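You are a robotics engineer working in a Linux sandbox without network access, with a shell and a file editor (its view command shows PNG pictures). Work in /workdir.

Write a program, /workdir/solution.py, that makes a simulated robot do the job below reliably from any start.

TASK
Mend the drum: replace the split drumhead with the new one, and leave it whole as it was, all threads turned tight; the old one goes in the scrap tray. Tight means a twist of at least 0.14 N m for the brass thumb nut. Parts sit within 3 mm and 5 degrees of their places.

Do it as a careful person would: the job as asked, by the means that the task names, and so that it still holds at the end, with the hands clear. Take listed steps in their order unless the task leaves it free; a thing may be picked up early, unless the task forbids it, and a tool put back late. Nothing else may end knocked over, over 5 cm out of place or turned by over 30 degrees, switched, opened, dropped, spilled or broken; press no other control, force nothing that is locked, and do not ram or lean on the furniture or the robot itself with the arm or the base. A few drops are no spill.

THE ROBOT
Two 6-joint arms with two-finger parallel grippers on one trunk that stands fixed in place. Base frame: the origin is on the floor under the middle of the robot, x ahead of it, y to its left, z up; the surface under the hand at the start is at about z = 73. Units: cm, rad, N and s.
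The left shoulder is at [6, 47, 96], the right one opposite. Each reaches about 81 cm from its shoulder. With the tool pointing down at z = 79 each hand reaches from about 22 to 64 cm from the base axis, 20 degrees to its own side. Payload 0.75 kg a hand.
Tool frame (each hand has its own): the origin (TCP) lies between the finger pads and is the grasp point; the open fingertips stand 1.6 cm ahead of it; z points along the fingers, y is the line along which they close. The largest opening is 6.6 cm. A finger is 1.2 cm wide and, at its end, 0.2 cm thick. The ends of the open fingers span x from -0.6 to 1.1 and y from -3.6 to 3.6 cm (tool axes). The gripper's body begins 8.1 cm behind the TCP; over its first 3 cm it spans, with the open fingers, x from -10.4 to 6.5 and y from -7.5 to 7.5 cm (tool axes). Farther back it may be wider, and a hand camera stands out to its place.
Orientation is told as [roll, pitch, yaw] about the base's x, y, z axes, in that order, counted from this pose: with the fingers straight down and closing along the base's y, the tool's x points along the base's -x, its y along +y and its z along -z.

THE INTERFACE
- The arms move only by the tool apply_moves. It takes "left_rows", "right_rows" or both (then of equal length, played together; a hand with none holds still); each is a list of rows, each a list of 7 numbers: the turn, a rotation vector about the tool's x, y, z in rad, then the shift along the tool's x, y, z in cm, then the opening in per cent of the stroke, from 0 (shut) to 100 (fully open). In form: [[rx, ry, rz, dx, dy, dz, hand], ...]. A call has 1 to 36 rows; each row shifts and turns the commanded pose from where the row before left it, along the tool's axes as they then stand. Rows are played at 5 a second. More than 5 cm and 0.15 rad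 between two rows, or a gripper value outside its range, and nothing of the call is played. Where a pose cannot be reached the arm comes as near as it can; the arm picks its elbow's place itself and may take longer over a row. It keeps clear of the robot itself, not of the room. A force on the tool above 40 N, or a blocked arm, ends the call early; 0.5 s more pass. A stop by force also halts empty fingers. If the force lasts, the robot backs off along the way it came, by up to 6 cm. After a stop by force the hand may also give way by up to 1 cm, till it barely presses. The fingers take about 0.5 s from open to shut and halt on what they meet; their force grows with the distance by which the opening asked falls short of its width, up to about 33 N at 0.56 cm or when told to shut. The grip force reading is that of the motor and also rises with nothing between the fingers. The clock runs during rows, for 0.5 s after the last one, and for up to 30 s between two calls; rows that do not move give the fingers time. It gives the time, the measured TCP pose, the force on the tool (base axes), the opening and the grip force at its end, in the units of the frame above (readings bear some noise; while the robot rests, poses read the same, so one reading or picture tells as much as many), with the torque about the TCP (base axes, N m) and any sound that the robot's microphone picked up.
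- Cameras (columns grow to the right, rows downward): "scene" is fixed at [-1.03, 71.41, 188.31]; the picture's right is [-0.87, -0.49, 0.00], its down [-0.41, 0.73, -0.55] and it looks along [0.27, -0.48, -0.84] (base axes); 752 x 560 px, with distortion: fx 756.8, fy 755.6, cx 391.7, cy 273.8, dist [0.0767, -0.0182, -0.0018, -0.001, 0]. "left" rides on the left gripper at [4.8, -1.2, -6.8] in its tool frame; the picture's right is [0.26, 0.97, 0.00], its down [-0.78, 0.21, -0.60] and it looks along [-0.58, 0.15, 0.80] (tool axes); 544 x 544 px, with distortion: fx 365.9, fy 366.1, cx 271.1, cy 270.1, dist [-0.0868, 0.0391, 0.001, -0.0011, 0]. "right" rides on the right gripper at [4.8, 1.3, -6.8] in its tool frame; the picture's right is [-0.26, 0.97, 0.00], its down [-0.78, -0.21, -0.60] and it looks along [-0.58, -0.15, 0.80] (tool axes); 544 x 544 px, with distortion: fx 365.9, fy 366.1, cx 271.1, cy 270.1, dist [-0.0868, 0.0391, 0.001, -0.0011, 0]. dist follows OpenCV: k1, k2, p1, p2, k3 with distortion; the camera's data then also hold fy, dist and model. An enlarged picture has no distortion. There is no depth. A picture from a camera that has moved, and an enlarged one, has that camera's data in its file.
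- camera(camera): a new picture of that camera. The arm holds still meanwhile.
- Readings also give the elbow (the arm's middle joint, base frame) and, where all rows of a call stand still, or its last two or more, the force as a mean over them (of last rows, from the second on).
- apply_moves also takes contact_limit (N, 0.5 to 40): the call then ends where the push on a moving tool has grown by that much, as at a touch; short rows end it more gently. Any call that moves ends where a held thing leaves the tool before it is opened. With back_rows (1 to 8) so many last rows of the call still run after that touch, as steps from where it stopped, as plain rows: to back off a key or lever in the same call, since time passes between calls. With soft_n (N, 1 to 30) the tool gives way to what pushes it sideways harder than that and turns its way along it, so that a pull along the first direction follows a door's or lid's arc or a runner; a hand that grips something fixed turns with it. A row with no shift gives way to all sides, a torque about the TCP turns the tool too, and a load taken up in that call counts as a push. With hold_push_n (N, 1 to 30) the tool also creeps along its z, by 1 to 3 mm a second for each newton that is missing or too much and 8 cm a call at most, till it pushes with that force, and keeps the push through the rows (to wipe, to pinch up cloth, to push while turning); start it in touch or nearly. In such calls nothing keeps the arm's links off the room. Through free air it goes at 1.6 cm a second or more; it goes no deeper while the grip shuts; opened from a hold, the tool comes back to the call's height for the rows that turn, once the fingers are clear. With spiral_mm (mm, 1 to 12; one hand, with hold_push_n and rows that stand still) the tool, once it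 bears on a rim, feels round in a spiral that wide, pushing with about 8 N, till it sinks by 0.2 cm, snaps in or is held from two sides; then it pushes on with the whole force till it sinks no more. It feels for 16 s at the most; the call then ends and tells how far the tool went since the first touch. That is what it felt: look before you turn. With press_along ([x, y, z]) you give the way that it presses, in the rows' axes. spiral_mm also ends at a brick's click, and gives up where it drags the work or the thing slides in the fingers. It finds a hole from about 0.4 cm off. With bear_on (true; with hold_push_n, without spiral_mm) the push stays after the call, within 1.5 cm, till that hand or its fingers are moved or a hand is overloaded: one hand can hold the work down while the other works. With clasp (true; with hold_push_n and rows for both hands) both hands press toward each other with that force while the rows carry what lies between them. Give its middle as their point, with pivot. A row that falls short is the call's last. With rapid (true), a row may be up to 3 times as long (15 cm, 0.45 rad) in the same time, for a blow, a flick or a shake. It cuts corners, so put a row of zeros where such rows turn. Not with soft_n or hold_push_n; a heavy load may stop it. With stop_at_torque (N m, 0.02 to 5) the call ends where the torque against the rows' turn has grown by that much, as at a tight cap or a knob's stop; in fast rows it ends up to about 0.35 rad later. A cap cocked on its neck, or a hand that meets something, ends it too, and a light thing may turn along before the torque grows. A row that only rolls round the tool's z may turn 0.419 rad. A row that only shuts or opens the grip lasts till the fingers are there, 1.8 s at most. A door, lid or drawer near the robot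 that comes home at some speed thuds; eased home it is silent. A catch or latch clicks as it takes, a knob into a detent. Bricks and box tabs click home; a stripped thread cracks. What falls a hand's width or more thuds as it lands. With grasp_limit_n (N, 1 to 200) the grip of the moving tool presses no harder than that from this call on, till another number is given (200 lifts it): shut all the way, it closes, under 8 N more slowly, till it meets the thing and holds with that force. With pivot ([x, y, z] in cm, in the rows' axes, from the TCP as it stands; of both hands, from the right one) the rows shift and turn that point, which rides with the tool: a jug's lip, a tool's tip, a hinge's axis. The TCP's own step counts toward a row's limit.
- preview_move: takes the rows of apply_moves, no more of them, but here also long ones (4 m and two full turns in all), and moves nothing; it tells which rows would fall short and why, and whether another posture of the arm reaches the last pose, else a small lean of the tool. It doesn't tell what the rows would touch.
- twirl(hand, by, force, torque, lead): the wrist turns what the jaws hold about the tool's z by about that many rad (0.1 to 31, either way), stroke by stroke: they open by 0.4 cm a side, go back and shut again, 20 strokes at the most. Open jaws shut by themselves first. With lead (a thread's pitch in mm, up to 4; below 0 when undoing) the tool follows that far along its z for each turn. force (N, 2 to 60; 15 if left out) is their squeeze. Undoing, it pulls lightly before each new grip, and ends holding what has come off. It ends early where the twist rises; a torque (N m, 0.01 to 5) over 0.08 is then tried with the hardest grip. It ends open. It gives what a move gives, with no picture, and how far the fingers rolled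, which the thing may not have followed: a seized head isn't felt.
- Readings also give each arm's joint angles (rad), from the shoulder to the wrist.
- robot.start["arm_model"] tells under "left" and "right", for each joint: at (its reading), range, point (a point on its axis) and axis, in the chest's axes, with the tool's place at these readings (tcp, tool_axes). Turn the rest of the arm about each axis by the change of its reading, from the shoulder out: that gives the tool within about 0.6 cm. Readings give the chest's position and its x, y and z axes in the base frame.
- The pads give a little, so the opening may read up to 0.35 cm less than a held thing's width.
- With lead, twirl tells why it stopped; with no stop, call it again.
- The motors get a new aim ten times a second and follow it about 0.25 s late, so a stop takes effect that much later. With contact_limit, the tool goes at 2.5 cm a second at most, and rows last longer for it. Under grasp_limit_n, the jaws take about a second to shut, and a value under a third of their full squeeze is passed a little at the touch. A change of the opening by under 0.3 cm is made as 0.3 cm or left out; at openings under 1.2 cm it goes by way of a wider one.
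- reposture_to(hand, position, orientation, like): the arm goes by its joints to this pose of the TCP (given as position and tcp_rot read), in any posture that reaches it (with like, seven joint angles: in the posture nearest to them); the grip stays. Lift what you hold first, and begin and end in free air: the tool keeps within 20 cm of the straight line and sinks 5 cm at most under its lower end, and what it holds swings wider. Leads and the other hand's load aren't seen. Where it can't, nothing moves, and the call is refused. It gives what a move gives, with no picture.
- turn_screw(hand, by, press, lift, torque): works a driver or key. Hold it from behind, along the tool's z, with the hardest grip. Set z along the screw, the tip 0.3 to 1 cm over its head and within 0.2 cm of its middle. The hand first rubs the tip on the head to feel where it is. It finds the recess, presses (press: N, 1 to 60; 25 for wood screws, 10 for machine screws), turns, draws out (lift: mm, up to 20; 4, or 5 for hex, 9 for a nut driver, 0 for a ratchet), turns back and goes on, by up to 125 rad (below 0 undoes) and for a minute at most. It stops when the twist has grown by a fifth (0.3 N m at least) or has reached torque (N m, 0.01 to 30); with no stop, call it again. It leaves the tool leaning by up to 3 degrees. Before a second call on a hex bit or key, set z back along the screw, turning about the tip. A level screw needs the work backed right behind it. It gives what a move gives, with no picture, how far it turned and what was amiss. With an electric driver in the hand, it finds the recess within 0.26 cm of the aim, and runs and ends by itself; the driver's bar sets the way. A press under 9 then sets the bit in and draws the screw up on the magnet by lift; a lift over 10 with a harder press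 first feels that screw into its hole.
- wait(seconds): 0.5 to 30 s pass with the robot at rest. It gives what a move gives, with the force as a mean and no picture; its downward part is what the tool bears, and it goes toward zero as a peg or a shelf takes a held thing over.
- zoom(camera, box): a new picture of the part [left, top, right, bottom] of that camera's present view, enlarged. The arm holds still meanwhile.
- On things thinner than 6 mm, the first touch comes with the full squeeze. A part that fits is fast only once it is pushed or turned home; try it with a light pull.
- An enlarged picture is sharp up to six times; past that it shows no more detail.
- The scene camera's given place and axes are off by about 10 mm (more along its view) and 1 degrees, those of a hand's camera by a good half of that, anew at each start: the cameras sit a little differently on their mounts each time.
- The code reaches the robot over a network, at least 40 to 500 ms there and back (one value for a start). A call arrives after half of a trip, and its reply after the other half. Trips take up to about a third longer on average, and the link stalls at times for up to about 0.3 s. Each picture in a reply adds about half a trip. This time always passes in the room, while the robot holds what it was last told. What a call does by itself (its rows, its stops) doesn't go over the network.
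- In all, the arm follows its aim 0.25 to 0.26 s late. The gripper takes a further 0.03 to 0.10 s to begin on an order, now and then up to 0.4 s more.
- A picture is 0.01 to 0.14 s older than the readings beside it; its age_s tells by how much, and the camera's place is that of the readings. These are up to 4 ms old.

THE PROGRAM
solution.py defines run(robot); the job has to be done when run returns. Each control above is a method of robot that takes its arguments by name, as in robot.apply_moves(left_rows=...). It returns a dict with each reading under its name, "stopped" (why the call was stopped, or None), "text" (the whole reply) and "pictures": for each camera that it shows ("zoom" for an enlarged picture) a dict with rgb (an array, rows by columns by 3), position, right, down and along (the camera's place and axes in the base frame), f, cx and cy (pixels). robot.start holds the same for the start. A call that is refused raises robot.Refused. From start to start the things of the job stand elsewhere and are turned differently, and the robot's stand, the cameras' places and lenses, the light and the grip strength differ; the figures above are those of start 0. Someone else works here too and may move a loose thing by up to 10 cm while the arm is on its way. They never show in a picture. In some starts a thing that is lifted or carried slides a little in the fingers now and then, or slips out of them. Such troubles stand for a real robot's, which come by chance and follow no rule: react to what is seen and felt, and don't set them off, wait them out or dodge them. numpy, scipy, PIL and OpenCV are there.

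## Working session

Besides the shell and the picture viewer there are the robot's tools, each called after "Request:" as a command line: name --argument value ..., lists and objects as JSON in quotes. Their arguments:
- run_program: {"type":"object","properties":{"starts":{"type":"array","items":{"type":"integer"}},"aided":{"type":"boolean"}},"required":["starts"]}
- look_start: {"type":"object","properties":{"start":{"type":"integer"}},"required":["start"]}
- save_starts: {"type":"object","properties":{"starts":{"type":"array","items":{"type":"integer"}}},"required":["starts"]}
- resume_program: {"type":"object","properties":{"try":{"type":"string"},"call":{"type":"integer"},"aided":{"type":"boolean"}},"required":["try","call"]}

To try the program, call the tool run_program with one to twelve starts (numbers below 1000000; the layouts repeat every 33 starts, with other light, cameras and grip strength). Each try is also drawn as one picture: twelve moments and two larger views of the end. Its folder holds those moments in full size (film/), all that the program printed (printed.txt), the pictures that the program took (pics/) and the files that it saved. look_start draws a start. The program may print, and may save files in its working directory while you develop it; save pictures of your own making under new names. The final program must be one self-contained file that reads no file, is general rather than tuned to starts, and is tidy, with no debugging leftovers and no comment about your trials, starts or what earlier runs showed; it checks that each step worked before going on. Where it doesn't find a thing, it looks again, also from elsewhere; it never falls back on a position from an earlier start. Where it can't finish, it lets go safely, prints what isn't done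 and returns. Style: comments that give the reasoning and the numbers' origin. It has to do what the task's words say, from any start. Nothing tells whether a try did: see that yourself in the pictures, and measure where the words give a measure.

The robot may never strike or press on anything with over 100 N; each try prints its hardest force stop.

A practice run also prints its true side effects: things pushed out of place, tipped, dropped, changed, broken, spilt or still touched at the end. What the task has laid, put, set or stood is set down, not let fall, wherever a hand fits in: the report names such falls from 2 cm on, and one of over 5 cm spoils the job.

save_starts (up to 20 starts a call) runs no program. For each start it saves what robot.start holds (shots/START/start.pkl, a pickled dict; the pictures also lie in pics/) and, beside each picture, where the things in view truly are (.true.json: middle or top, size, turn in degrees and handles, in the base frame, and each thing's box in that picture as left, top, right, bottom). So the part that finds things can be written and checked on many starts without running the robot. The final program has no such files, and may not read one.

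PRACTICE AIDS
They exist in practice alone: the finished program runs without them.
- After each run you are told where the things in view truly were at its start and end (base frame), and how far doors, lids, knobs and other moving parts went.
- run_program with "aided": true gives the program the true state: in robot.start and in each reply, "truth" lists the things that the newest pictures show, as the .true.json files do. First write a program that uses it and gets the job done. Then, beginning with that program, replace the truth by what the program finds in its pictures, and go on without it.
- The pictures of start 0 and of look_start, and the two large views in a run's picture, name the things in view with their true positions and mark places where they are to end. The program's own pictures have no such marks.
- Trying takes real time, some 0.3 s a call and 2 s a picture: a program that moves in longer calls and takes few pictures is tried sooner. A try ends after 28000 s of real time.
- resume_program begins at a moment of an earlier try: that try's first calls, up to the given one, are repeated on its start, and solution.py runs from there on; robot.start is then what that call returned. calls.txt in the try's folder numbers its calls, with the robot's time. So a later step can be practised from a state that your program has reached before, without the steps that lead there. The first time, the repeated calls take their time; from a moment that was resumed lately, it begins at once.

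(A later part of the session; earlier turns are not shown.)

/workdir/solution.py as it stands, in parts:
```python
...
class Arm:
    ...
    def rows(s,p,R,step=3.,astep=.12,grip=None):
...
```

```bash
cd /workdir; mkdir -p parts; cat > parts/00_base.py <<'E'
import math

import cv2
import numpy as np
from scipy.spatial.transform import Rotation

UP = np.array([0.0, 0.0, 1.0])
TOOL_DOWN = np.diag([-1.0, 1.0, -1.0])  # tool axes at roll = pitch = yaw = 0
STROKE = 6.6                            # largest opening, cm


def rot(v):
    """Rotation matrix of a rotation vector."""
    return cv2.Rodrigues(np.asarray(v, float))[0]


def rotvec(R):
    return Rotation.from_matrix(R).as_rotvec()


def pose(p=(0, 0, 0), R=None):
    T = np.eye(4)
    T[:3, 3] = p
    if R is not None:
        T[:3, :3] = R
    return T


def inv(T):
    return pose(-T[:3, :3].T @ T[:3, 3], T[:3, :3].T)


def apply(T, P):
    return np.asarray(P, float) @ T[:3, :3].T + T[:3, 3]


def twist(x):
    """Small pose change from six numbers: shift, then rotation vector."""
    return pose(x[:3], rot(x[3:6]))


def untwist(T):
    return np.r_[T[:3, 3], rotvec(T[:3, :3])]


def shifted(T, d):
    return pose(T[:3, 3] + d, T[:3, :3])


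def blend(A, B, t):
    """The pose a fraction t of the straight way from A to B."""
    turn = rotvec(A[:3, :3].T @ B[:3, :3])
    return pose(A[:3, 3] + t * (B[:3, 3] - A[:3, 3]), A[:3, :3] @ rot(t * turn))


def flat(x, y, z, yaw=0.0):
    return pose([x, y, z], rot(UP * yaw))


def downward(p, yaw):
    """Tool pose with the fingers straight down; the camera then looks toward yaw."""
    return pose(p, rot(UP * yaw) @ TOOL_DOWN)


def heading(a):
    return np.array([math.cos(a), math.sin(a), 0.0])


def bearing(v):
    return math.atan2(v[1], v[0])


def wrap(a, period=2 * math.pi):
    return (a + period / 2) % period - period / 2


def norm(v):
    return float(np.linalg.norm(v))


def unit(v):
    return v / (np.linalg.norm(v, axis=-1, keepdims=True) + 1e-12)


class Chain:
    """Kinematics of one arm from the robot's own arm model."""

    JOINTS = [0, 1, 3, 4, 5, 6]  # the model's third joint is a dummy

    def __init__(self, model, chest):
        j = self.JOINTS
        self.rest = np.array(model["at"])[j]
        self.points = np.array(model["point"])[j] + chest
        self.axes = unit(np.array(model["axis"])[j])
        self.limits = np.array(model["range"])[j]
        self.tool = pose(np.array(model["tcp"]) + chest,
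                         Rotation.from_matrix(np.array(model["tool_axes"]).T).as_matrix())
        self.shoulder = self.points[1]

    def forward(self, q):
        """Tool pose and Jacobian (base axes) at joint angles q."""
        R, t = np.eye(3), np.zeros(3)
        axes, points = np.empty((6, 3)), np.empty((6, 3))
        for i in range(6):
            axes[i], points[i] = R @ self.axes[i], R @ self.points[i] + t
            R = R @ rot(self.axes[i] * (q[i] - self.rest[i]))
            t = points[i] - R @ self.points[i]
        T = pose(t, R) @ self.tool
        return T, np.vstack([np.cross(axes, T[:3, 3] - points).T, axes.T])

    def inverse(self, T, q):
        """Joint angles near q for the tool pose T, or None."""
        q = np.array(q, float)
        for _ in range(40):
            now, J = self.forward(q)
            e = np.r_[T[:3, 3] - now[:3, 3], 20 * rotvec(T[:3, :3] @ now[:3, :3].T)]
            if norm(e) < 2e-3:
                return q
            J[3:] *= 20
            d = np.linalg.solve(J.T @ J + 1e-2 * np.eye(6), J.T @ e)
            q += d * min(1.0, 0.4 / np.abs(d).max())
        return None
E
cat > dev/arm1.py <<'E'
BAND=np.array([0.0015,0.013,0.008,0.004,0.004,0.005])
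SAG=np.array([0,0.014,-0.007,0,0.006,0])
STEP=np.array([0.0012,0.002,0.002,0.003,0.003,0.004])
class Arm:
    def __init__(s,robot,side,st,model):
        s.robot,s.side=robot,side
        s.chain=Chain(model[side],np.array(st['chest position']))
        s.u=np.zeros(6); s.read(st); s.grip=min(100,s.width/6.6*100); s.log=[]
    def read(s,r):
        s.reply=r; k=s.side+'_'
        s.T=pose(r[k+'position'],Rotation.from_euler('xyz',r[k+'tcp_rot']).as_matrix()@TOOL_DOWN)
        q=np.array(r[k+'joint angles'])[Chain.JOINTS]; q2=s.chain.inverse(s.T,q)
        s.q=q if q2 is None or np.abs(q2-q).max()>.05 else q2
        s.width=r[k+'width']; s.force=np.array(r[k+'force']); s.moment=np.array(r[k+'moment'])
    def play(s,qs,grip=None,still=0,**kw):
        if grip is not None: s.grip=grip
        u=s.u.copy(); last=s.q.copy(); A=s.chain.forward(s.q+u-SAG)[0]; rows=[]
        for q in qs:
            d=q-last; m=np.abs(d)>STEP*.5
            u[m]=np.sign(d[m])*BAND[m]; last[m]=q[m]
            B=s.chain.forward(q+u-SAG)[0]; x=untwist(inv(A)@B)
            n=int(max(norm(x[:3])/4.9,norm(x[3:])/.148))+1
            for i in range(n):
                y=untwist(inv(blend(A,B,i/n))@blend(A,B,(i+1)/n)); rows.append([*map(float,y[3:]),*map(float,y[:3]),s.grip])
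            A=B
        rows+=[[0]*6+[s.grip]]*still
        for i in range(0,len(rows),36):
            r=s.robot.apply_moves(**{s.side+'_rows':rows[i:i+36]},**kw); s.read(r)
            if r['stopped'] or 'out of reach' in r['text']: print('STOP',r['stopped'],r['text'].split('\n')[-5:]); break
        s.u=u
        return r
    def path(s,T,step=3.,turn=.1):
        x=untwist(inv(s.T)@T); n=int(max(norm(x[:3])/step,norm(x[3:])/turn))+1
        qs=[];q=s.q
        for i in range(n):
            q=s.chain.inverse(blend(s.T,T,(i+1)/n),q)
            if q is None or (q<s.chain.limits[:,0]).any() or (q>s.chain.limits[:,1]).any(): return None
            qs.append(q)
        return qs
    def err(s,T): return np.r_[T[:3,3]-s.T[:3,3],rotvec(T[:3,:3]@s.T[:3,:3].T)]
    def go(s,T,step=3.,turn=.1,**kw):
        qs=s.path(T,step,turn)
        if qs is None: print('unreachable',T[:3,3]); return None
        return s.play(qs,**kw)
    def trim(s,T,tol=.06,ztol=.12,atol=.012,n=6):
        W=np.array([1/tol,1/tol,1/ztol,1/atol,1/atol,1/atol]); hist=[]
        for it in range(n+1):
            e=s.err(T); hist.append(e)
            if norm(e[:2])<tol and abs(e[2])<ztol and norm(e[3:])<atol*1.5 or it==n: break
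            J=s.chain.forward(s.q)[1]*W[:,None]; best=None
            for mask in range(1,64):
                m=np.array([mask>>i&1 for i in range(6)],bool); d=np.zeros(6)
                d[m]=np.linalg.lstsq(J[:,m],e*W,rcond=None)[0]
                d[m]=np.sign(d[m])*np.maximum(np.abs(d[m]),STEP[m])
                rev=np.where(d*s.u<0,2.,1.)
                c=norm(J@d-e*W)**2+(((J*STEP*.5*rev)[:,m])**2).sum()
                if best is None or c<best[0]: best=(c,d)
            q0=s.q.copy(); u0=s.u.copy(); s.play([s.q+best[1]]); s.log.append((q0,u0,best[1],s.q-q0))
        return np.array(hist)
    def hand(s,w,**kw):
        s.grip=w/6.6*100
        r=s.robot.apply_moves(**{s.side+'_rows':[[0]*6+[s.grip]]},**kw); s.read(r); return r
import pickle
np.set_printoptions(precision=3,suppress=True,linewidth=170)
E
cat parts/00_base.py dev/arm1.py > solution.py; cat >> solution.py <<'E'
def run(robot):
    st=robot.start; M=st['arm_model']
    L=Arm(robot,'left',st,M); R=Arm(robot,'right',st,M)
    D=[t for t in st['truth'] if t['name']=='blue drum shell'][0]; C=np.array(D['centre'])
    data=[]
    def snap(a,tag):
        r=robot.wait(seconds=.5); a.read(r)
        pic=robot.camera(camera=a.side)['pictures'][a.side]
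        data.append(dict(tag=tag,side=a.side,pic=pic,T=a.T.copy(),q=a.q.copy(),u=a.u.copy(),w=a.width))
    L.go(downward([25,40,105],0)); R.go(downward([25,-40,105],0))
    for a,sg in((R,-1),(L,1)):
        sh=a.chain.shoulder; b=bearing(C-sh); d=norm((C-sh)[:2])
        def at(r,z,yaw,side=0,tilt=0):
            T=downward(np.r_[(sh+heading(b)*r+heading(b+np.pi/2)*side)[:2],z],b+yaw)
            return pose(T[:3,3],rot(heading(b+np.pi/2)*-tilt)@T[:3,:3])
        k=0
        for T in [at(d-12,100,0),at(d-8,96,-.7),at(d-8,96,0),at(d-8,96,.7),at(d-11,84,0),at(d-11,84,.6),at(d-11,84,-.6),at(d-20,84,0,0,.5),at(d-18,92,0,0,.2),at(d-6,86,-1.3,10),at(d-6,86,1.3,-10)]:
            if a.go(T) is None: continue
            h=a.trim(T); print(a.side,len(h)-1,h[0],h[-1]); snap(a,'drum')
        a.go(at(d-16,100,0))
        a.go(downward([36,sg*45,100],0))
        for w in (6.6,2.2,0):
            a.hand(w); snap(a,'fing')
        a.hand(6.6)
        a.go(downward([25,sg*40,105],0))
    pickle.dump((st['truth'],M,st['chest position'],data,L.log,R.log),open('data.pkl','wb'))
E
```

```text
(no output)
```

Request:
run_program --starts '[0,1,3]' --aided true

```text
start 0: the program ran to its end; ended at 202 s after 179 calls; force stops 0; side effects: none; picture: runs/006_start0/film.png
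truly, at the start (base frame, cm): blue drum shell middle [44.0, -3.1, 76.2], turned -99.0 degrees; drum hoop middle [44.0, -3.1, 79.0], turned -99.0 degrees; new drumhead middle [41.1, -32.5, 77.5], turned -70.0 degrees; brass thumb nut middle [47.8, -12.8, 79.5], turned -99.0 degrees; brass thumb nut middle [54.3, -4.7, 79.5], turned -99.0 degrees; brass thumb nut middle [50.5, 5.0, 79.5], turned -99.0 degrees; brass thumb nut middle [40.3, 6.6, 79.5], turned -99.0 degrees; brass thumb nut middle [33.8, -1.6, 79.5], turned -99.0 degrees; brass thumb nut middle [37.5, -11.3, 79.5], turned -99.0 degrees; split drumhead middle [44.0, -3.1, 78.0], turned -99.0 degrees; drum scrap top [33.4, 27.5, 73.4], turned -78.0 degrees; scrap tray middle [33.4, 27.5, 74.4], turned -78.0 degrees
truly, at the end (base frame, cm): blue drum shell middle [44.0, -3.1, 76.2], turned -99.0 degrees; drum hoop middle [44.0, -3.1, 79.0], turned -99.0 degrees; new drumhead middle [41.1, -32.5, 77.5], turned -70.0 degrees; brass thumb nut middle [47.8, -12.8, 79.5], turned -99.0 degrees; brass thumb nut middle [54.3, -4.7, 79.5], turned -99.0 degrees; brass thumb nut middle [50.5, 5.0, 79.5], turned -99.0 degrees; brass thumb nut middle [40.3, 6.6, 79.5], turned -99.0 degrees; brass thumb nut middle [33.8, -1.6, 79.5], turned -99.0 degrees; brass thumb nut middle [37.5, -11.3, 79.5], turned -99.0 degrees; split drumhead middle [44.0, -3.1, 78.0], turned -99.0 degrees; drum scrap top [33.4, 27.5, 73.4], turned -78.0 degrees; scrap tray middle [33.4, 27.5, 74.4], turned -78.0 degrees
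right 5 [-0.143  0.256  0.52   0.016 -0.011 -0.002] [ 0.027 -0.024 -0.08   0.014 -0.005  0.004]
right 6 [ 0.095 -0.119  0.22  -0.001 -0.009  0.   ] [-0.005  0.081 -0.05  -0.016 -0.001 -0.002]
right 1 [-0.095 -0.049 -0.23  -0.003  0.007  0.   ] [-0.005  0.021 -0.11   0.004  0.002 -0.007]
right 3 [ 0.165 -0.019  0.28  -0.004 -0.009  0.007] [-0.035  0.041  0.05  -0.014 -0.005 -0.002]
right 1 [-0.188 -0.008 -0.43   0.002  0.01  -0.003] [0.002 0.052 0.11  0.01  0.004 0.005]
right 3 [ 0.122 -0.128  0.12  -0.008 -0.005  0.   ] [ 0.022 -0.018 -0.03  -0.013 -0.006 -0.002]
right 2 [-0.048  0.042 -0.18   0.009  0.    -0.001] [ 0.042  0.002  0.03   0.008 -0.003  0.   ]
right 6 [ 0.072 -0.013 -0.2   -0.004  0.005 -0.01 ] [ 0.012 -0.023  0.03  -0.015  0.013 -0.007]
right 4 [-0.129 -0.141  0.17   0.002  0.004  0.003] [ 0.051 -0.021 -0.03   0.016 -0.007  0.001]
right 6 [ 0.022  0.017  0.19   0.003 -0.005 -0.001] [-0.028 -0.013 -0.01   0.016  0.001 -0.005]
right 6 [ 0.205 -0.231  0.05  -0.006 -0.012  0.005] [-0.075 -0.041 -0.2   -0.003 -0.008 -0.011]
left 6 [-0.313 -0.31   0.79  -0.014 -0.016 -0.004] [-0.043 -0.01   0.08  -0.005  0.003  0.   ]
left 6 [ 0.225  0.223 -0.26   0.007 -0.007  0.001] [-0.065 -0.027 -0.1   -0.006 -0.017  0.007]
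left 3 [-0.085 -0.277  0.14  -0.008  0.003 -0.008] [ 0.055 -0.007  0.01  -0.003  0.01  -0.002]
left 2 [ 0.115  0.223 -0.38   0.007  0.001  0.005] [-0.055 -0.007 -0.04  -0.001 -0.005  0.   ]
left 3 [-0.168 -0.216  0.01  -0.005  0.003  0.003] [0.012 0.004 0.09  0.004 0.009 0.003]
left 2 [ 0.112  0.224 -0.4    0.005 -0.002 -0.002] [-0.048  0.024 -0.06  -0.    -0.006  0.   ]
left 6 [-0.068 -0.316  0.36  -0.007  0.003 -0.005] [-0.018 -0.026  0.04   0.011  0.012 -0.007]
left 6 [-0.168 -0.046 -0.45   0.007  0.003 -0.001] [ 0.032 -0.076 -0.23   0.003  0.006 -0.007]
left 1 [0.011 0.25  0.07  0.008 0.006 0.003] [-0.009  0.05   0.04  -0.006 -0.005  0.001]
left 6 [-0.17  -0.126  0.1   -0.004  0.    -0.006] [-0.06  -0.116 -0.07  -0.014 -0.011 -0.005]
left 1 [ 0.017 -0.084 -0.17  -0.003  0.007  0.001] [-0.003 -0.034 -0.02  -0.003  0.007  0.001]

start 1: the program ran to its end; ended at 184 s after 177 calls; force stops 0; side effects: none; picture: runs/006_start1/film.png
truly, at the start (base frame, cm): blue drum shell middle [41.1, -4.1, 76.2], turned -79.0 degrees; drum hoop middle [41.1, -4.1, 79.0], turned -79.0 degrees; new drumhead middle [49.4, -30.1, 77.5], turned -89.0 degrees; brass thumb nut middle [47.9, -11.9, 79.5], turned -79.0 degrees; brass thumb nut middle [51.3, -2.1, 79.5], turned -79.0 degrees; brass thumb nut middle [44.4, 5.8, 79.5], turned -79.0 degrees; brass thumb nut middle [34.2, 3.7, 79.5], turned -79.0 degrees; brass thumb nut middle [30.9, -6.1, 79.5], turned -79.0 degrees; brass thumb nut middle [37.7, -13.9, 79.5], turned -79.0 degrees; split drumhead middle [41.1, -4.1, 78.0], turned -79.0 degrees; drum scrap top [44.1, 23.1, 73.4], turned -81.0 degrees; scrap tray middle [44.1, 23.1, 74.4], turned -81.0 degrees
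truly, at the end (base frame, cm): blue drum shell middle [41.1, -4.1, 76.2], turned -79.0 degrees; drum hoop middle [41.1, -4.1, 79.0], turned -79.0 degrees; new drumhead middle [49.4, -30.1, 77.5], turned -89.0 degrees; brass thumb nut middle [47.9, -11.9, 79.5], turned -79.0 degrees; brass thumb nut middle [51.3, -2.1, 79.5], turned -79.0 degrees; brass thumb nut middle [44.4, 5.8, 79.5], turned -79.0 degrees; brass thumb nut middle [34.2, 3.7, 79.5], turned -79.0 degrees; brass thumb nut middle [30.9, -6.1, 79.5], turned -79.0 degrees; brass thumb nut middle [37.7, -13.9, 79.5], turned -79.0 degrees; split drumhead middle [41.1, -4.1, 78.0], turned -79.0 degrees; drum scrap top [44.1, 23.1, 73.4], turned -81.0 degrees; scrap tray middle [44.1, 23.1, 74.4], turned -81.0 degrees
right 6 [-0.318  0.111  0.4    0.007 -0.01   0.009] [-0.058  0.041  0.17   0.002  0.002  0.009]
right 6 [ 0.055 -0.062 -0.08  -0.001 -0.003  0.   ] [ 0.005  0.068 -0.05   0.001 -0.003  0.   ]
right 1 [-0.225  0.058 -0.11  -0.001  0.013 -0.009] [ 0.005 -0.052  0.01   0.     0.011  0.009]
right 5 [-0.025 -0.142 -0.13  -0.007 -0.005 -0.007] [-0.045 -0.012 -0.03   0.003 -0.016 -0.003]
right 2 [-0.114  0.195 -0.08   0.006  0.008  0.002] [-0.024  0.005  0.07  -0.005  0.004  0.004]
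right 4 [-0.014 -0.185 -0.15  -0.004 -0.003  0.005] [-0.054  0.015  0.01   0.007 -0.003  0.002]
right 6 [ 0.256  0.135  0.24   0.002 -0.003  0.009] [ 0.016 -0.035  0.15  -0.012  0.009  0.006]
right 2 [-0.243  0.009 -0.42  -0.007  0.008 -0.006] [ 0.007  0.019 -0.11  -0.003  0.003 -0.   ]
right 4 [ 0.054 -0.153  0.15  -0.004 -0.003 -0.003] [ 0.044 -0.003 -0.05  -0.003 -0.016  0.   ]
right 1 [-0.139  0.067  0.24   0.004  0.001  0.004] [ 0.011 -0.033  0.05   0.007 -0.005  0.006]
right 2 [ 0.022 -0.076 -0.07  -0.002 -0.001 -0.006] [-0.008 -0.016  0.04   0.    -0.002  0.002]
left 6 [-0.313 -0.288  0.71  -0.012 -0.011 -0.004] [-0.013  0.012  0.01   0.003  0.004 -0.002]
left 1 [ 0.171  0.045 -0.26   0.005 -0.002 -0.001] [-0.049  0.035 -0.02  -0.005  0.002  0.007]
left 6 [ 0.081  0.055  0.21   0.005 -0.005 -0.007] [ 0.011  0.035 -0.1    0.016 -0.001 -0.004]
left 1 [-0.209 -0.125 -0.05  -0.005  0.007 -0.004] [-0.009  0.005 -0.1   -0.006  0.006 -0.   ]
left 5 [ 0.143  0.118  0.     0.007 -0.001  0.005] [-0.047  0.008 -0.01   0.013 -0.002 -0.001]
left 6 [-0.157 -0.042 -0.21  -0.004  0.005 -0.001] [ 0.063  0.098 -0.02  -0.01  -0.001  0.006]
left 1 [-0.057 -0.042  0.05  -0.002  0.002 -0.002] [-0.037 -0.032  0.04   0.002 -0.004 -0.   ]
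left 6 [-0.052  0.047 -0.47   0.007  0.001  0.003] [ 0.058  0.077 -0.13   0.013  0.013  0.006]
left 2 [-0.149  0.038  0.23   0.001 -0.    -0.004] [ 0.031 -0.012  0.     0.001 -0.011 -0.   ]
left 6 [-0.053  0.087  0.01  -0.003  0.003  0.003] [-0.023 -0.013 -0.06  -0.013 -0.005  0.001]
left 4 [-0.02  -0.135 -0.07   0.002  0.004 -0.003] [ 0.02   0.025 -0.03  -0.006  0.003 -0.002]

start 3: the program ran to its end; ended at 179 s after 149 calls; force stops 0; side effects: none; picture: runs/006_start3/film.png
truly, at the start (base frame, cm): blue drum shell middle [44.1, -7.5, 76.2], turned -86.0 degrees; drum hoop middle [44.1, -7.5, 79.0], turned -86.0 degrees; new drumhead middle [37.9, -32.6, 77.5], turned -115.0 degrees; brass thumb nut middle [49.9, -16.1, 79.5], turned -86.0 degrees; brass thumb nut middle [54.4, -6.8, 79.5], turned -86.0 degrees; brass thumb nut middle [48.6, 1.8, 79.5], turned -86.0 degrees; brass thumb nut middle [38.2, 1.1, 79.5], turned -86.0 degrees; brass thumb nut middle [33.7, -8.2, 79.5], turned -86.0 degrees; brass thumb nut middle [39.5, -16.9, 79.5], turned -86.0 degrees; split drumhead middle [44.1, -7.5, 78.0], turned -86.0 degrees; drum scrap top [38.0, 30.3, 73.4], turned -92.0 degrees; scrap tray middle [38.0, 30.3, 74.4], turned -92.0 degrees
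truly, at the end (base frame, cm): blue drum shell middle [44.1, -7.5, 76.2], turned -86.0 degrees; drum hoop middle [44.1, -7.5, 79.0], turned -86.0 degrees; new drumhead middle [37.9, -32.6, 77.5], turned -115.0 degrees; brass thumb nut middle [49.9, -16.1, 79.5], turned -86.0 degrees; brass thumb nut middle [54.4, -6.8, 79.5], turned -86.0 degrees; brass thumb nut middle [48.6, 1.8, 79.5], turned -86.0 degrees; brass thumb nut middle [38.2, 1.1, 79.5], turned -86.0 degrees; brass thumb nut middle [33.7, -8.2, 79.5], turned -86.0 degrees; brass thumb nut middle [39.5, -16.9, 79.5], turned -86.0 degrees; split drumhead middle [44.1, -7.5, 78.0], turned -86.0 degrees; drum scrap top [38.0, 30.3, 73.4], turned -92.0 degrees; scrap tray middle [38.0, 30.3, 74.4], turned -92.0 degrees
right 6 [-0.04   0.022  0.65   0.014 -0.019  0.003] [-0.11  -0.048  0.     0.01   0.     0.003]
right 4 [ 0.217  0.021  0.1    0.004 -0.011 -0.001] [-0.013 -0.039  0.05  -0.002 -0.009 -0.009]
right 2 [0.077 0.221 0.09  0.01  0.003 0.003] [ 0.007 -0.009 -0.03  -0.     0.013  0.004]
right 2 [-0.083 -0.119 -0.21  -0.004 -0.005 -0.   ] [-0.023  0.011  0.02  -0.001 -0.008 -0.002]
right 6 [-0.066  0.012 -0.3   -0.004  0.011  0.003] [ 0.074  0.002  0.2    0.003  0.016 -0.004]
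right 6 [-0.176 -0.328 -0.07  -0.004 -0.01   0.008] [ 0.014  0.042  0.    -0.013 -0.003  0.002]
right 1 [-0.196  0.002 -0.12   0.001  0.003 -0.   ] [-0.006 -0.018 -0.01   0.01   0.     0.004]
right 6 [-0.033 -0.087 -0.49  -0.009  0.009 -0.013] [ 0.007  0.043 -0.21  -0.008  0.014  0.003]
right 6 [ 0.005 -0.047  0.47   0.002 -0.009 -0.001] [ 0.075 -0.027  0.28   0.011 -0.016  0.002]
right 1 [-0.113  0.152  0.25   0.004  0.    -0.   ] [ 0.047 -0.008  0.1    0.008 -0.004  0.005]
right 6 [-0.047 -0.32  -0.07  -0.005 -0.005 -0.008] [ 0.033  0.02  -0.24  -0.005 -0.005 -0.001]
left 6 [-0.256 -0.406  0.88  -0.014 -0.013 -0.003] [ 0.024 -0.006  0.25  -0.004 -0.001 -0.004]
unreachable [39.516 -0.944 96.   ]
unreachable [39.516 -0.944 96.   ]
unreachable [39.516 -0.944 96.   ]
left 6 [0.107 0.065 0.02  0.002 0.005 0.004] [ 0.067  0.025  0.02   0.02  -0.001 -0.008]
left 1 [-0.113  0.005 -0.34  -0.001  0.003  0.002] [-0.043  0.015  0.07  -0.01  -0.002 -0.008]
left 2 [ 0.187 -0.035  0.31   0.004 -0.005  0.011] [-0.013  0.025  0.09   0.012 -0.004 -0.004]
left 4 [-0.031  0.111 -0.71   0.01   0.009 -0.011] [-0.011 -0.039 -0.05   0.005  0.013 -0.008]
left 5 [-0.045  0.212  0.18   0.001  0.001  0.002] [ 0.045 -0.028  0.03  -0.008 -0.014  0.001]
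unreachable [48.857  3.147 86.   ]
unreachable [32.466 -8.313 86.   ]
```

```bash
cd /workdir; ls -la --time-style=full-iso runs/*/data.pkl
```

```text
-rw-r--r-- 1 agent agent 24911765 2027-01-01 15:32:16.678426224 +0000 runs/006_start0/data.pkl
-rw-r--r-- 1 agent agent 24911135 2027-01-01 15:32:09.170425950 +0000 runs/006_start1/data.pkl
-rw-r--r-- 1 agent agent 20463910 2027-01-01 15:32:00.110425619 +0000 runs/006_start3/data.pkl
```

```bash
cd /workdir; python3 - <<'E'
import pickle,numpy as np,cv2
tr,M,ch,data,_,_=pickle.load(open('runs/006_start0/data.pkl','rb'))
t=[d['pic']['rgb'][:,:,::-1] for d in data]
sel=[0,2,3,4,5,7,9,12,13]
cv2.imwrite('dev/v.png',np.vstack([np.hstack([t[i] for i in sel[k:k+3]]) for k in range(0,9,3)]))
print([d['w'] for d in data])
E
```

```text
[6.6, 6.6, 6.6, 6.6, 6.6, 6.6, 6.6, 6.6, 6.6, 6.6, 6.6, 6.6, 2.16, 0.0, 6.6, 6.6, 6.6, 6.6, 6.6, 6.6, 6.6, 6.6, 6.6, 6.6, 6.6, 6.6, 2.2, 0.0]
```

View /workdir/dev/v.png

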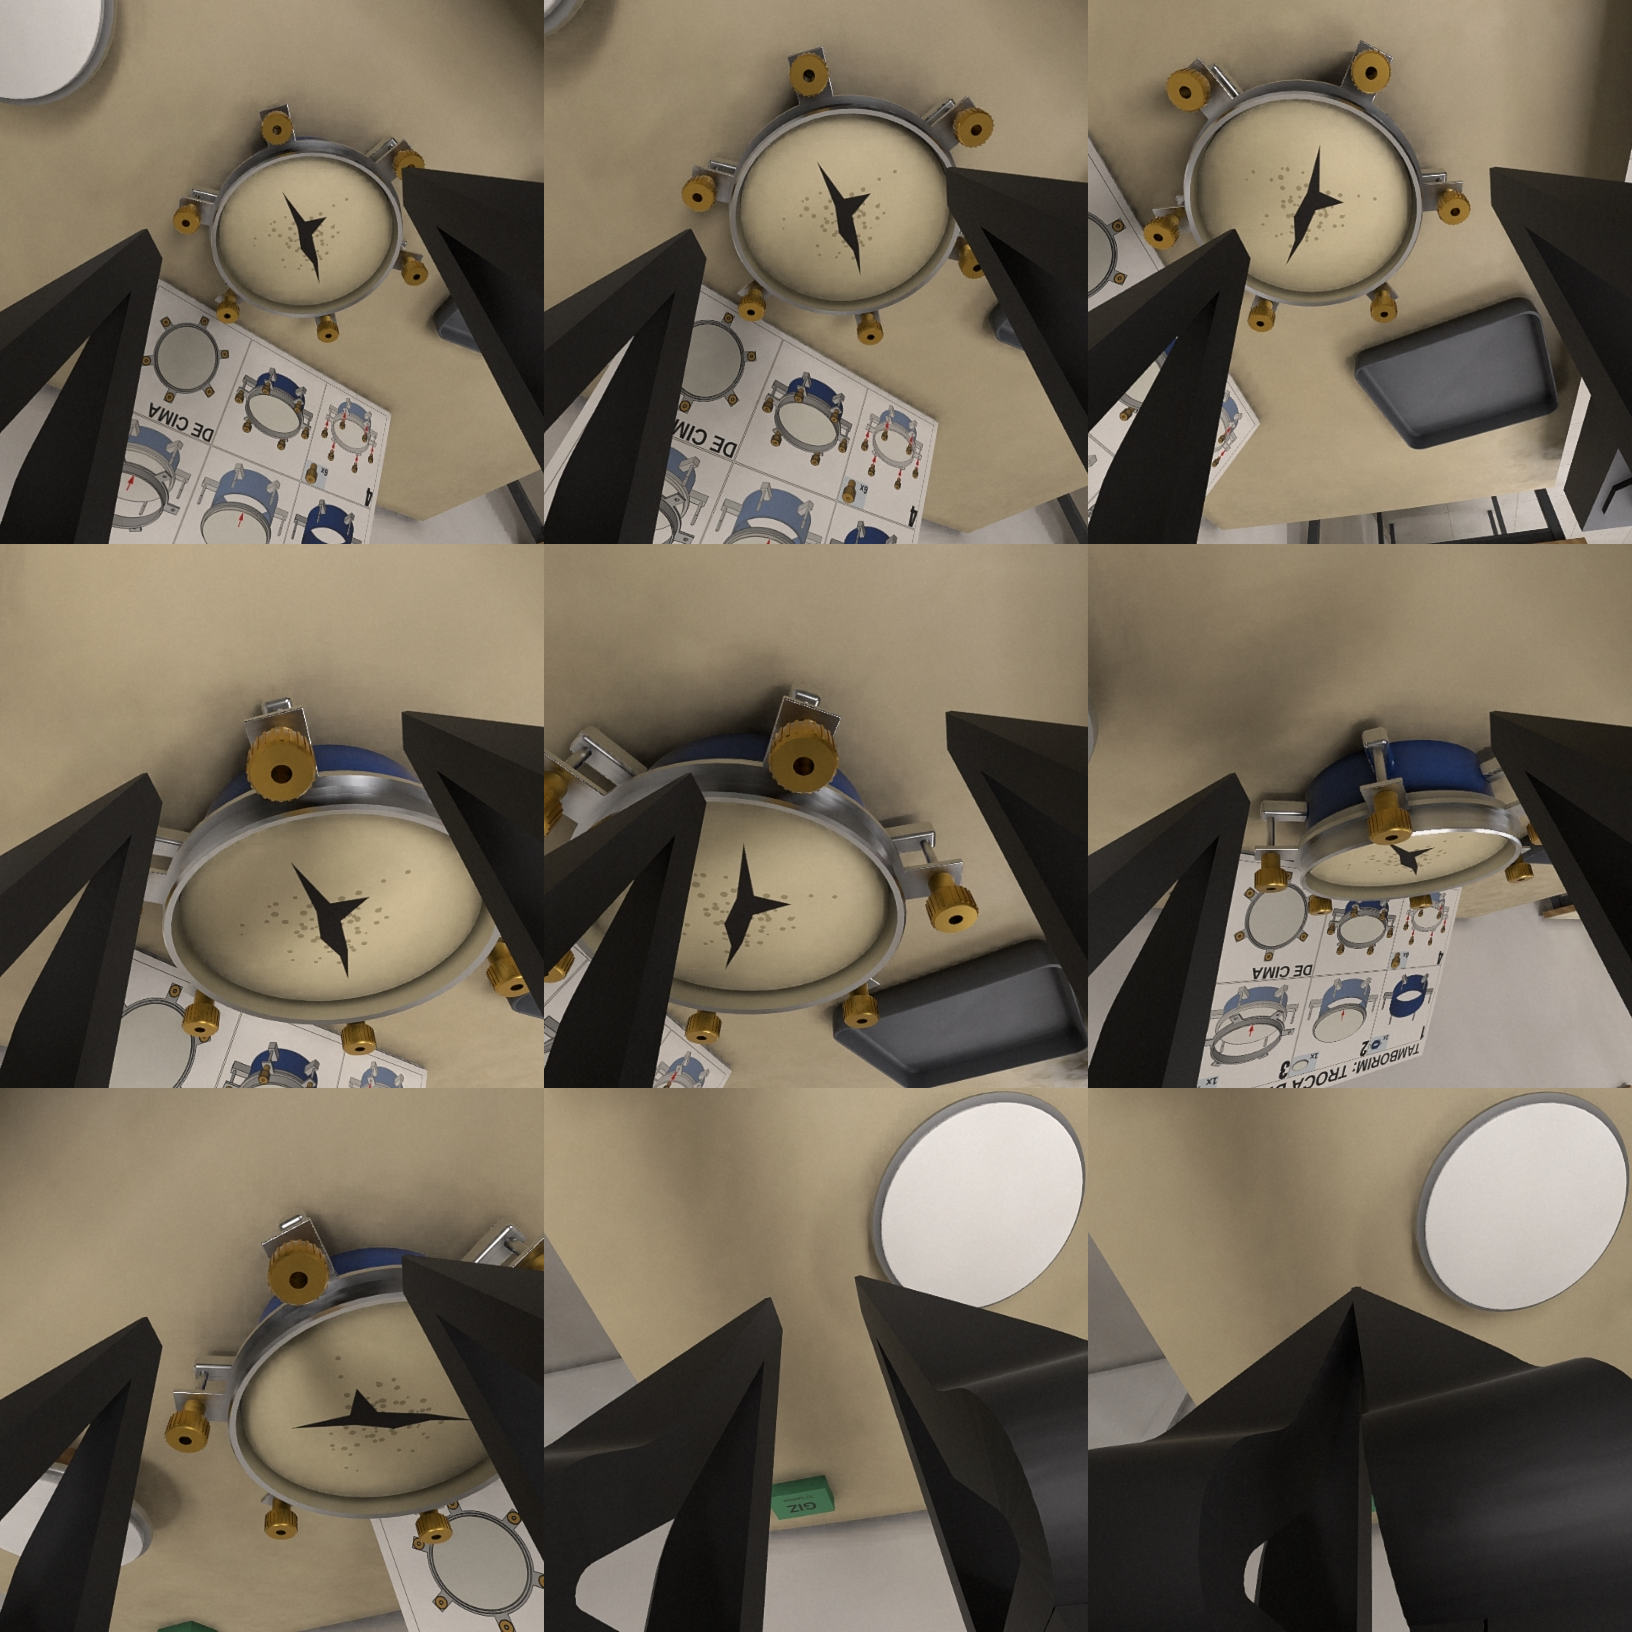

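```bash
cd /workdir; cat > dev/vis1.py <<'E'
class Shot:
    """One picture with its lens data and two feature planes: log brightness and warmth."""
    def __init__(s,pic):
        s.rgb=pic['rgb']; s.h,s.w=s.rgb.shape[:2]
        s.f=np.array([pic['f'],pic.get('fy',pic['f'])]); s.c=np.array([pic['cx'],pic['cy']])
        s.dist=np.array(pic.get('dist',np.zeros(5)),float)
        s.T=pose(pic['position'],Rotation.from_matrix(np.array([pic['right'],pic['down'],pic['along']]).T).as_matrix())
        x=cv2.GaussianBlur(s.rgb.astype(np.float32),(0,0),0.8)
        s.planes=np.dstack([np.sqrt(x.mean(2)/64),(x[...,0]-x[...,2])/(x[...,0]+x[...,2]+30)])
        s.mask=np.zeros((s.h,s.w),np.uint8)
    def project(s,X):
        z=np.maximum(X[...,2:],.5); n=np.clip(X[...,:2]/z,-1.5,1.5); x,y=n[...,0],n[...,1]; k1,k2,p1,p2,_=s.dist
        r=x*x+y*y; g=1+r*(k1+k2*r)
        return np.stack([x*g+2*p1*x*y+p2*(r+2*x*x),y*g+p1*(r+2*y*y)+2*p2*x*y],-1)*s.f+s.c
    def rays(s,uv):
        K=np.array([[s.f[0],0,s.c[0]],[0,s.f[1],s.c[1]],[0,0,1]])
        n=cv2.undistortPoints(np.asarray(uv,float).reshape(-1,1,2),K,s.dist)[:,0]
        return np.c_[n,np.ones(len(n))]
    def free(s,uv):
        i=np.round(uv).astype(int); ok=(i>=2).all(-1)&(i[...,0]<s.w-2)&(i[...,1]<s.h-2)
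        return ok&(s.mask[np.clip(i[...,1],0,s.h-1),np.clip(i[...,0],0,s.w-1)]==0)
ANY,BRASS,BLUE,DARK,LIGHT=range(5)
class Model:
    def __init__(s,eye):
        s.eye=eye; s.parts=[]; s.tubes=[]; s.boxes=[]
    def add(s,P,t,out,kind,tag=''):
        s.parts.append((P,np.broadcast_to(t,P.shape),np.broadcast_to(out,P.shape),np.full(len(P),kind),[tag]*len(P)))
    def circle(s,c,r,z,n,kind=ANY,tag='',only=0):
        a=(np.arange(n)+.5)*2*np.pi/n; e=np.c_[np.cos(a),np.sin(a),0*a]; P=e*r+[c[0],c[1],z]
        k=np.full(n,kind)
        if only: k=np.where(((s.eye-P)*e).sum(1)*only>0,kind,-1)
        s.add(P,np.cross(UP,e),e,k,tag)
    def sides(s,c,r,z0,z1,n,kind=ANY,tag=''):
        v=s.eye[:2]-c[:2]; half=math.acos(min(1,r/norm(v)))
        for a in(bearing(v)+half,bearing(v)-half):
            z=z0+(np.arange(n)+.5)/n*(z1-z0); s.add(heading(a)*r+[c[0],c[1],0]+z[:,None]*UP,UP,heading(a),kind if half>0 else -1,tag)
    def line(s,A,B,n,out,kind=ANY,tag=''):
        s.add(A+((np.arange(n)+.5)/n)[:,None]*(B-A),unit(B-A),out,kind,tag)
    def arrays(s):
        return [np.concatenate(x) for x in zip(*s.parts)]
    def visible(s,P):
        d=s.eye-P; d=unit(d); ok=np.ones(len(P),bool); d=np.where(np.abs(d)<1e-6,1e-6,d); e=.03
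        for c,r0,r1,z0,z1 in s.tubes:
            ta,tb=(z0+e-P[:,2])/d[:,2],(z1-e-P[:,2])/d[:,2]; t0=np.maximum(np.minimum(ta,tb),0); t1=np.maximum(ta,tb)
            o=P[:,:2]-c[:2]; tm=np.clip(-(o*d[:,:2]).sum(1)/(d[:,:2]**2).sum(1),t0,t1)
            rad=lambda t:np.linalg.norm(o+t[:,None]*d[:,:2],axis=1)
            ok&=~((t1>t0)&(rad(tm)<r1-e)&(np.maximum(rad(t0),rad(t1))>r0+e))
        for a,lo,hi in s.boxes:
            R=rot(UP*a); o,v=P@R,d@R; v=np.where(np.abs(v)<1e-6,1e-6,v); ta,tb=(np.array(lo)+e-o)/v,(np.array(hi)-e-o)/v
            ok&=~(np.maximum(np.minimum(ta,tb).max(1),0)<np.maximum(ta,tb).min(1))
        return ok
DIM=dict(pcd=10.37,nut_r=1.1,nut_top=7.7,nut_mid=6.5,neck_r=.7,hole_r=.33,hoop_o=8.15,hoop_i=7.8,hoop_top=6.9,ear_r=11.5,ear_w=1.1,ear_z=5.3,shell_r=7.6,ring_r=8.35,ring_z=4.3,stud_r=.3,lug_r=11.1,lug_w=.6,lug_z1=2.6,lug_z0=1.4)
O=np.zeros(3)
def drum_model(eye,D=DIM):
    m=Model(eye)
    m.tubes+=[(O,-1,D['shell_r'],0,5.7),(O,D['hoop_i'],D['hoop_o'],5,D['hoop_top']),(O,-1,D['ring_r'],D['ring_z'],5)]
    m.circle(O,D['hoop_o'],D['hoop_top'],90,tag='ho'); m.circle(O,D['hoop_i'],D['hoop_top'],90,tag='hi')
    m.circle(O,D['shell_r'],0,60,BLUE,'sb',1); m.sides(O,D['shell_r'],0,4.3,5,BLUE,'ss'); m.circle(O,D['ring_r'],D['ring_z'],60,ANY,'ring',1)
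    for k in range(6):
        a=k*np.pi/3; e,t=heading(a),heading(a+np.pi/2); c=e*D['pcd']
        m.tubes+=[(c,-1,D['nut_r'],D['nut_mid'],D['nut_top']),(c,-1,D['neck_r'],5.3,D['nut_mid'])]
        m.circle(c,D['hole_r'],D['nut_top'],12,DARK,'hole'); m.circle(c,D['nut_r'],D['nut_top'],24,BRASS,'nt',-1); m.circle(c,D['nut_r'],D['nut_mid'],24,BRASS,'nm',1)
        m.sides(c,D['nut_r'],D['nut_mid'],D['nut_top'],4,BRASS,'ns'); m.sides(c,D['neck_r'],5.3,D['nut_mid'],4,BRASS,'neck')
        m.boxes+=[(a,[8,-D['ear_w'],5],[D['ear_r'],D['ear_w'],D['ear_z']]),(a,[7.5,-D['lug_w'],D['lug_z0']],[D['lug_r'],D['lug_w'],D['lug_z1']])]
        z=UP*D['ear_z']
        for sg in(1,-1): m.line(e*8.4+sg*t*D['ear_w']+z,e*D['ear_r']+sg*t*D['ear_w']+z,7,sg*t,tag='ear')
        m.line(e*D['ear_r']-t*D['ear_w']+z,e*D['ear_r']+t*D['ear_w']+z,5,e,tag='eare')
        m.sides(c,D['stud_r'],D['lug_z1'],5,5,ANY,'stud')
    return m
def profiles(shot,uv,n,kind,W):
    k=np.arange(-W-1,W+2,dtype=np.float32)
    g=(uv[:,None]+k[None,:,None]*n[:,None]).astype(np.float32); t=(n[:,None,::-1]*[1,-1]).astype(np.float32)
    v=sum(cv2.remap(shot.planes,g+j*t,None,cv2.INTER_LINEAR,borderMode=cv2.BORDER_REPLICATE) for j in(-1,0,1))/3
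    d=(v[:,2:]-v[:,:-2])/2; L,Y=d[...,0],d[...,1]; kind=kind[:,None]
    r=np.select([kind==ANY,kind==BRASS,kind==BLUE,kind==DARK,kind==LIGHT],[np.hypot(L,1.5*Y),-Y,Y,L,-L])
    return np.maximum(r,0)*shot.free(g[:,1:-1])
def linear(shot,T,P,t,out):
    """Pixels, picture normals, and each point's shift along its normal per unit twist of the model frame."""
    X=apply(T,P); uv=shot.project(X); R=T[:3,:3]
    G=np.stack([(shot.project(X+.01*R[:,i])-uv)/.01 for i in range(3)],-1)
    tt=np.einsum('nij,nj->ni',G,t); n=unit(tt[:,::-1]*[1,-1]); a=np.einsum('ni,nij->nj',n,G)
    sg=np.where((a*out).sum(1)<0,-1.,1.)[:,None]; n*=sg; a*=sg
    return uv,n,np.c_[a,np.cross(P,a)]
def peaks(r,W):
    m=(r[:,1:-1]>=r[:,:-2])&(r[:,1:-1]>r[:,2:])&(r[:,1:-1]>.008)
    den=r[:,:-2]-2*r[:,1:-1]+r[:,2:]; pos=np.arange(-W+1,W)+np.where(m,.5*(r[:,:-2]-r[:,2:])/np.minimum(den,-1e-9),0)
    return pos,m*r[:,1:-1]/(r[:,1:-1]+.03)
def fit(shot,build,T,sig,Ws=(20,8,4,4),dbg=None):
    """T: model frame in the camera frame."""
    T0=T.copy(); Pi=np.diag(1/np.array(sig,float)**2)
    for W in Ws:
        m=build(inv(T)[:3,3]); P,t,out,kind,tag=m.arrays()
        X=apply(T,P); ok=(kind>=0)&(X[:,2]>2)&shot.free(shot.project(X)); ok[ok]=m.visible(P[ok])
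        if ok.sum()<8: return T,0,None
        uv,n,J=linear(shot,T,P[ok],t[ok],out[ok]); pos,st=peaks(profiles(shot,uv,n,kind[ok],W+2),W+2)
        st=st*np.where(kind[ok]==ANY,1,2)[:,None]
        x0=untwist(inv(T0)@T); x=np.zeros(6)
        for sg in np.geomspace(W/2,max(W/8,.8),8):
            d=pos-(J@x)[:,None]; w=st*np.exp(-.5*(d/sg)**2); tot=w.sum(1); mu=(w*d).sum(1)/(tot+1e-9); wt=tot/(tot+.15)*np.where(kind[ok]==ANY,1,2)
            H=(J.T*wt)@J/(9*sg**2); x+=np.linalg.solve(H+Pi,J.T@(wt*mu)/(9*sg**2)-Pi@(x0+x))
        T=T@twist(x)
    if dbg is not None: dbg.update(ok=ok,uv=uv+n*(J@x)[:,None],n=n,mu=mu,wt=wt,tag=tag[ok],J=J)
    return T,float((tot>.15).mean()),H
def overlay(shot,dbg,k=2):
    im=cv2.resize(shot.rgb[:,:,::-1],None,fx=k,fy=k,interpolation=cv2.INTER_CUBIC)
    for u,w in zip(dbg['uv'],dbg['wt']): cv2.circle(im,tuple(np.round((u+.5)*k-.5).astype(int)),1,(0,255,0) if w>.5 else (0,0,255),-1)
    return im
def nut_blobs(shot):
    m=((shot.planes[...,1]>.42)&(shot.planes[...,0]>.75)).astype(np.uint8); m=cv2.morphologyEx(m,cv2.MORPH_OPEN,np.ones((3,3)))
    n,lab,st,ce=cv2.connectedComponentsWithStats(m); return [(ce[i],st[i,4]) for i in range(1,n) if st[i,4]>20]
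E
cat > dev/fit1.py <<'E'
exec(open('parts/00_base.py').read()); exec(open('dev/vis1.py').read())
import pickle,glob,json
np.set_printoptions(precision=3,suppress=True,linewidth=170)
rr=[]
for s in range(33):
    N={tuple(t['centre']) for c in('scene','left','right') for t in json.load(open(f'shots/{s}/pics/000_{c}.true.json'))['things'] if 'nut' in t['name']}
    N=np.array(list(N)); rr+=list(np.linalg.norm(N-N.mean(0),axis=1))
print('pcd',np.mean(rr))
res=[]
for run in ['006_start0','006_start1','006_start3']:
    tr,M,ch,data,_,_=pickle.load(open(f'runs/{run}/data.pkl','rb'))
    N=np.array([t['centre'] for t in tr if 'nut' in t['name']]); c=N.mean(0)
    yaw=np.angle((((N-c)[:,0]+1j*(N-c)[:,1])**6).sum())/6; Dm=flat(c[0],c[1],73,yaw)
    for d in data:
        if d['tag']!='drum': continue
        sh=Shot(d['pic']); sh.mask=cv2.dilate(cv2.morphologyEx((sh.planes[...,0]<.85).astype(np.uint8),cv2.MORPH_OPEN,np.ones((25,25))),np.ones((7,7)))
        T0=inv(sh.T)@Dm
        B=np.array([b[0] for b in nut_blobs(sh) if b[1]>100]); NP=np.array([heading(k*np.pi/3)*10.37+UP*7 for k in range(6)])
        best=(-1,None)
        for b in B:
            for p in NP:
                X=apply(T0,p); ray=sh.rays(b)[0]; T=shifted(T0,ray*X[2]-X)
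                if norm(ray*X[2]-X)>5: continue
                dd=np.linalg.norm(sh.project(apply(T,NP))[:,None]-B,axis=2).min(1); sc=np.exp(-(dd/25)**2).sum()
                if sc>best[0]: best=(sc,T)
        dbg={}; T,q,H=fit(sh,drum_model,best[1],[2,2,2,.1,.1,.1],Ws=(30,20,12,8,4,4),dbg=dbg)
        res.append(dict(run=run,d=d,sh=sh,T=T,Dm=Dm,dbg=dbg,q=q))
print(np.array([r['q'] for r in res]))
pickle.dump([{k:v for k,v in r.items() if k!='sh'} for r in res],open('dev/fit1.pkl','wb'))
cv2.imwrite('dev/v.png',np.vstack([np.hstack([overlay(res[i]['sh'],res[i]['dbg'])[130:900,100:1000] for i in p]) for p in((2,4),(7,9))]))
E
python3 dev/fit1.py
```

```text
pcd 10.397719777264292Traceback (most recent call last):
  File "/workdir/dev/fit1.py", line 26, in <module>
    dbg={}; T,q,H=fit(sh,drum_model,best[1],[2,2,2,.1,.1,.1],Ws=(30,20,12,8,4,4),dbg=dbg)
                  ~~~^^^^^^^^^^^^^^^^^^^^^^^^^^^^^^^^^^^^^^^^^^^^^^^^^^^^^^^^^^^^^^^^^^^^
  File "<string>", line 90, in fit
AttributeError: 'NoneType' object has no attribute 'copy'
```

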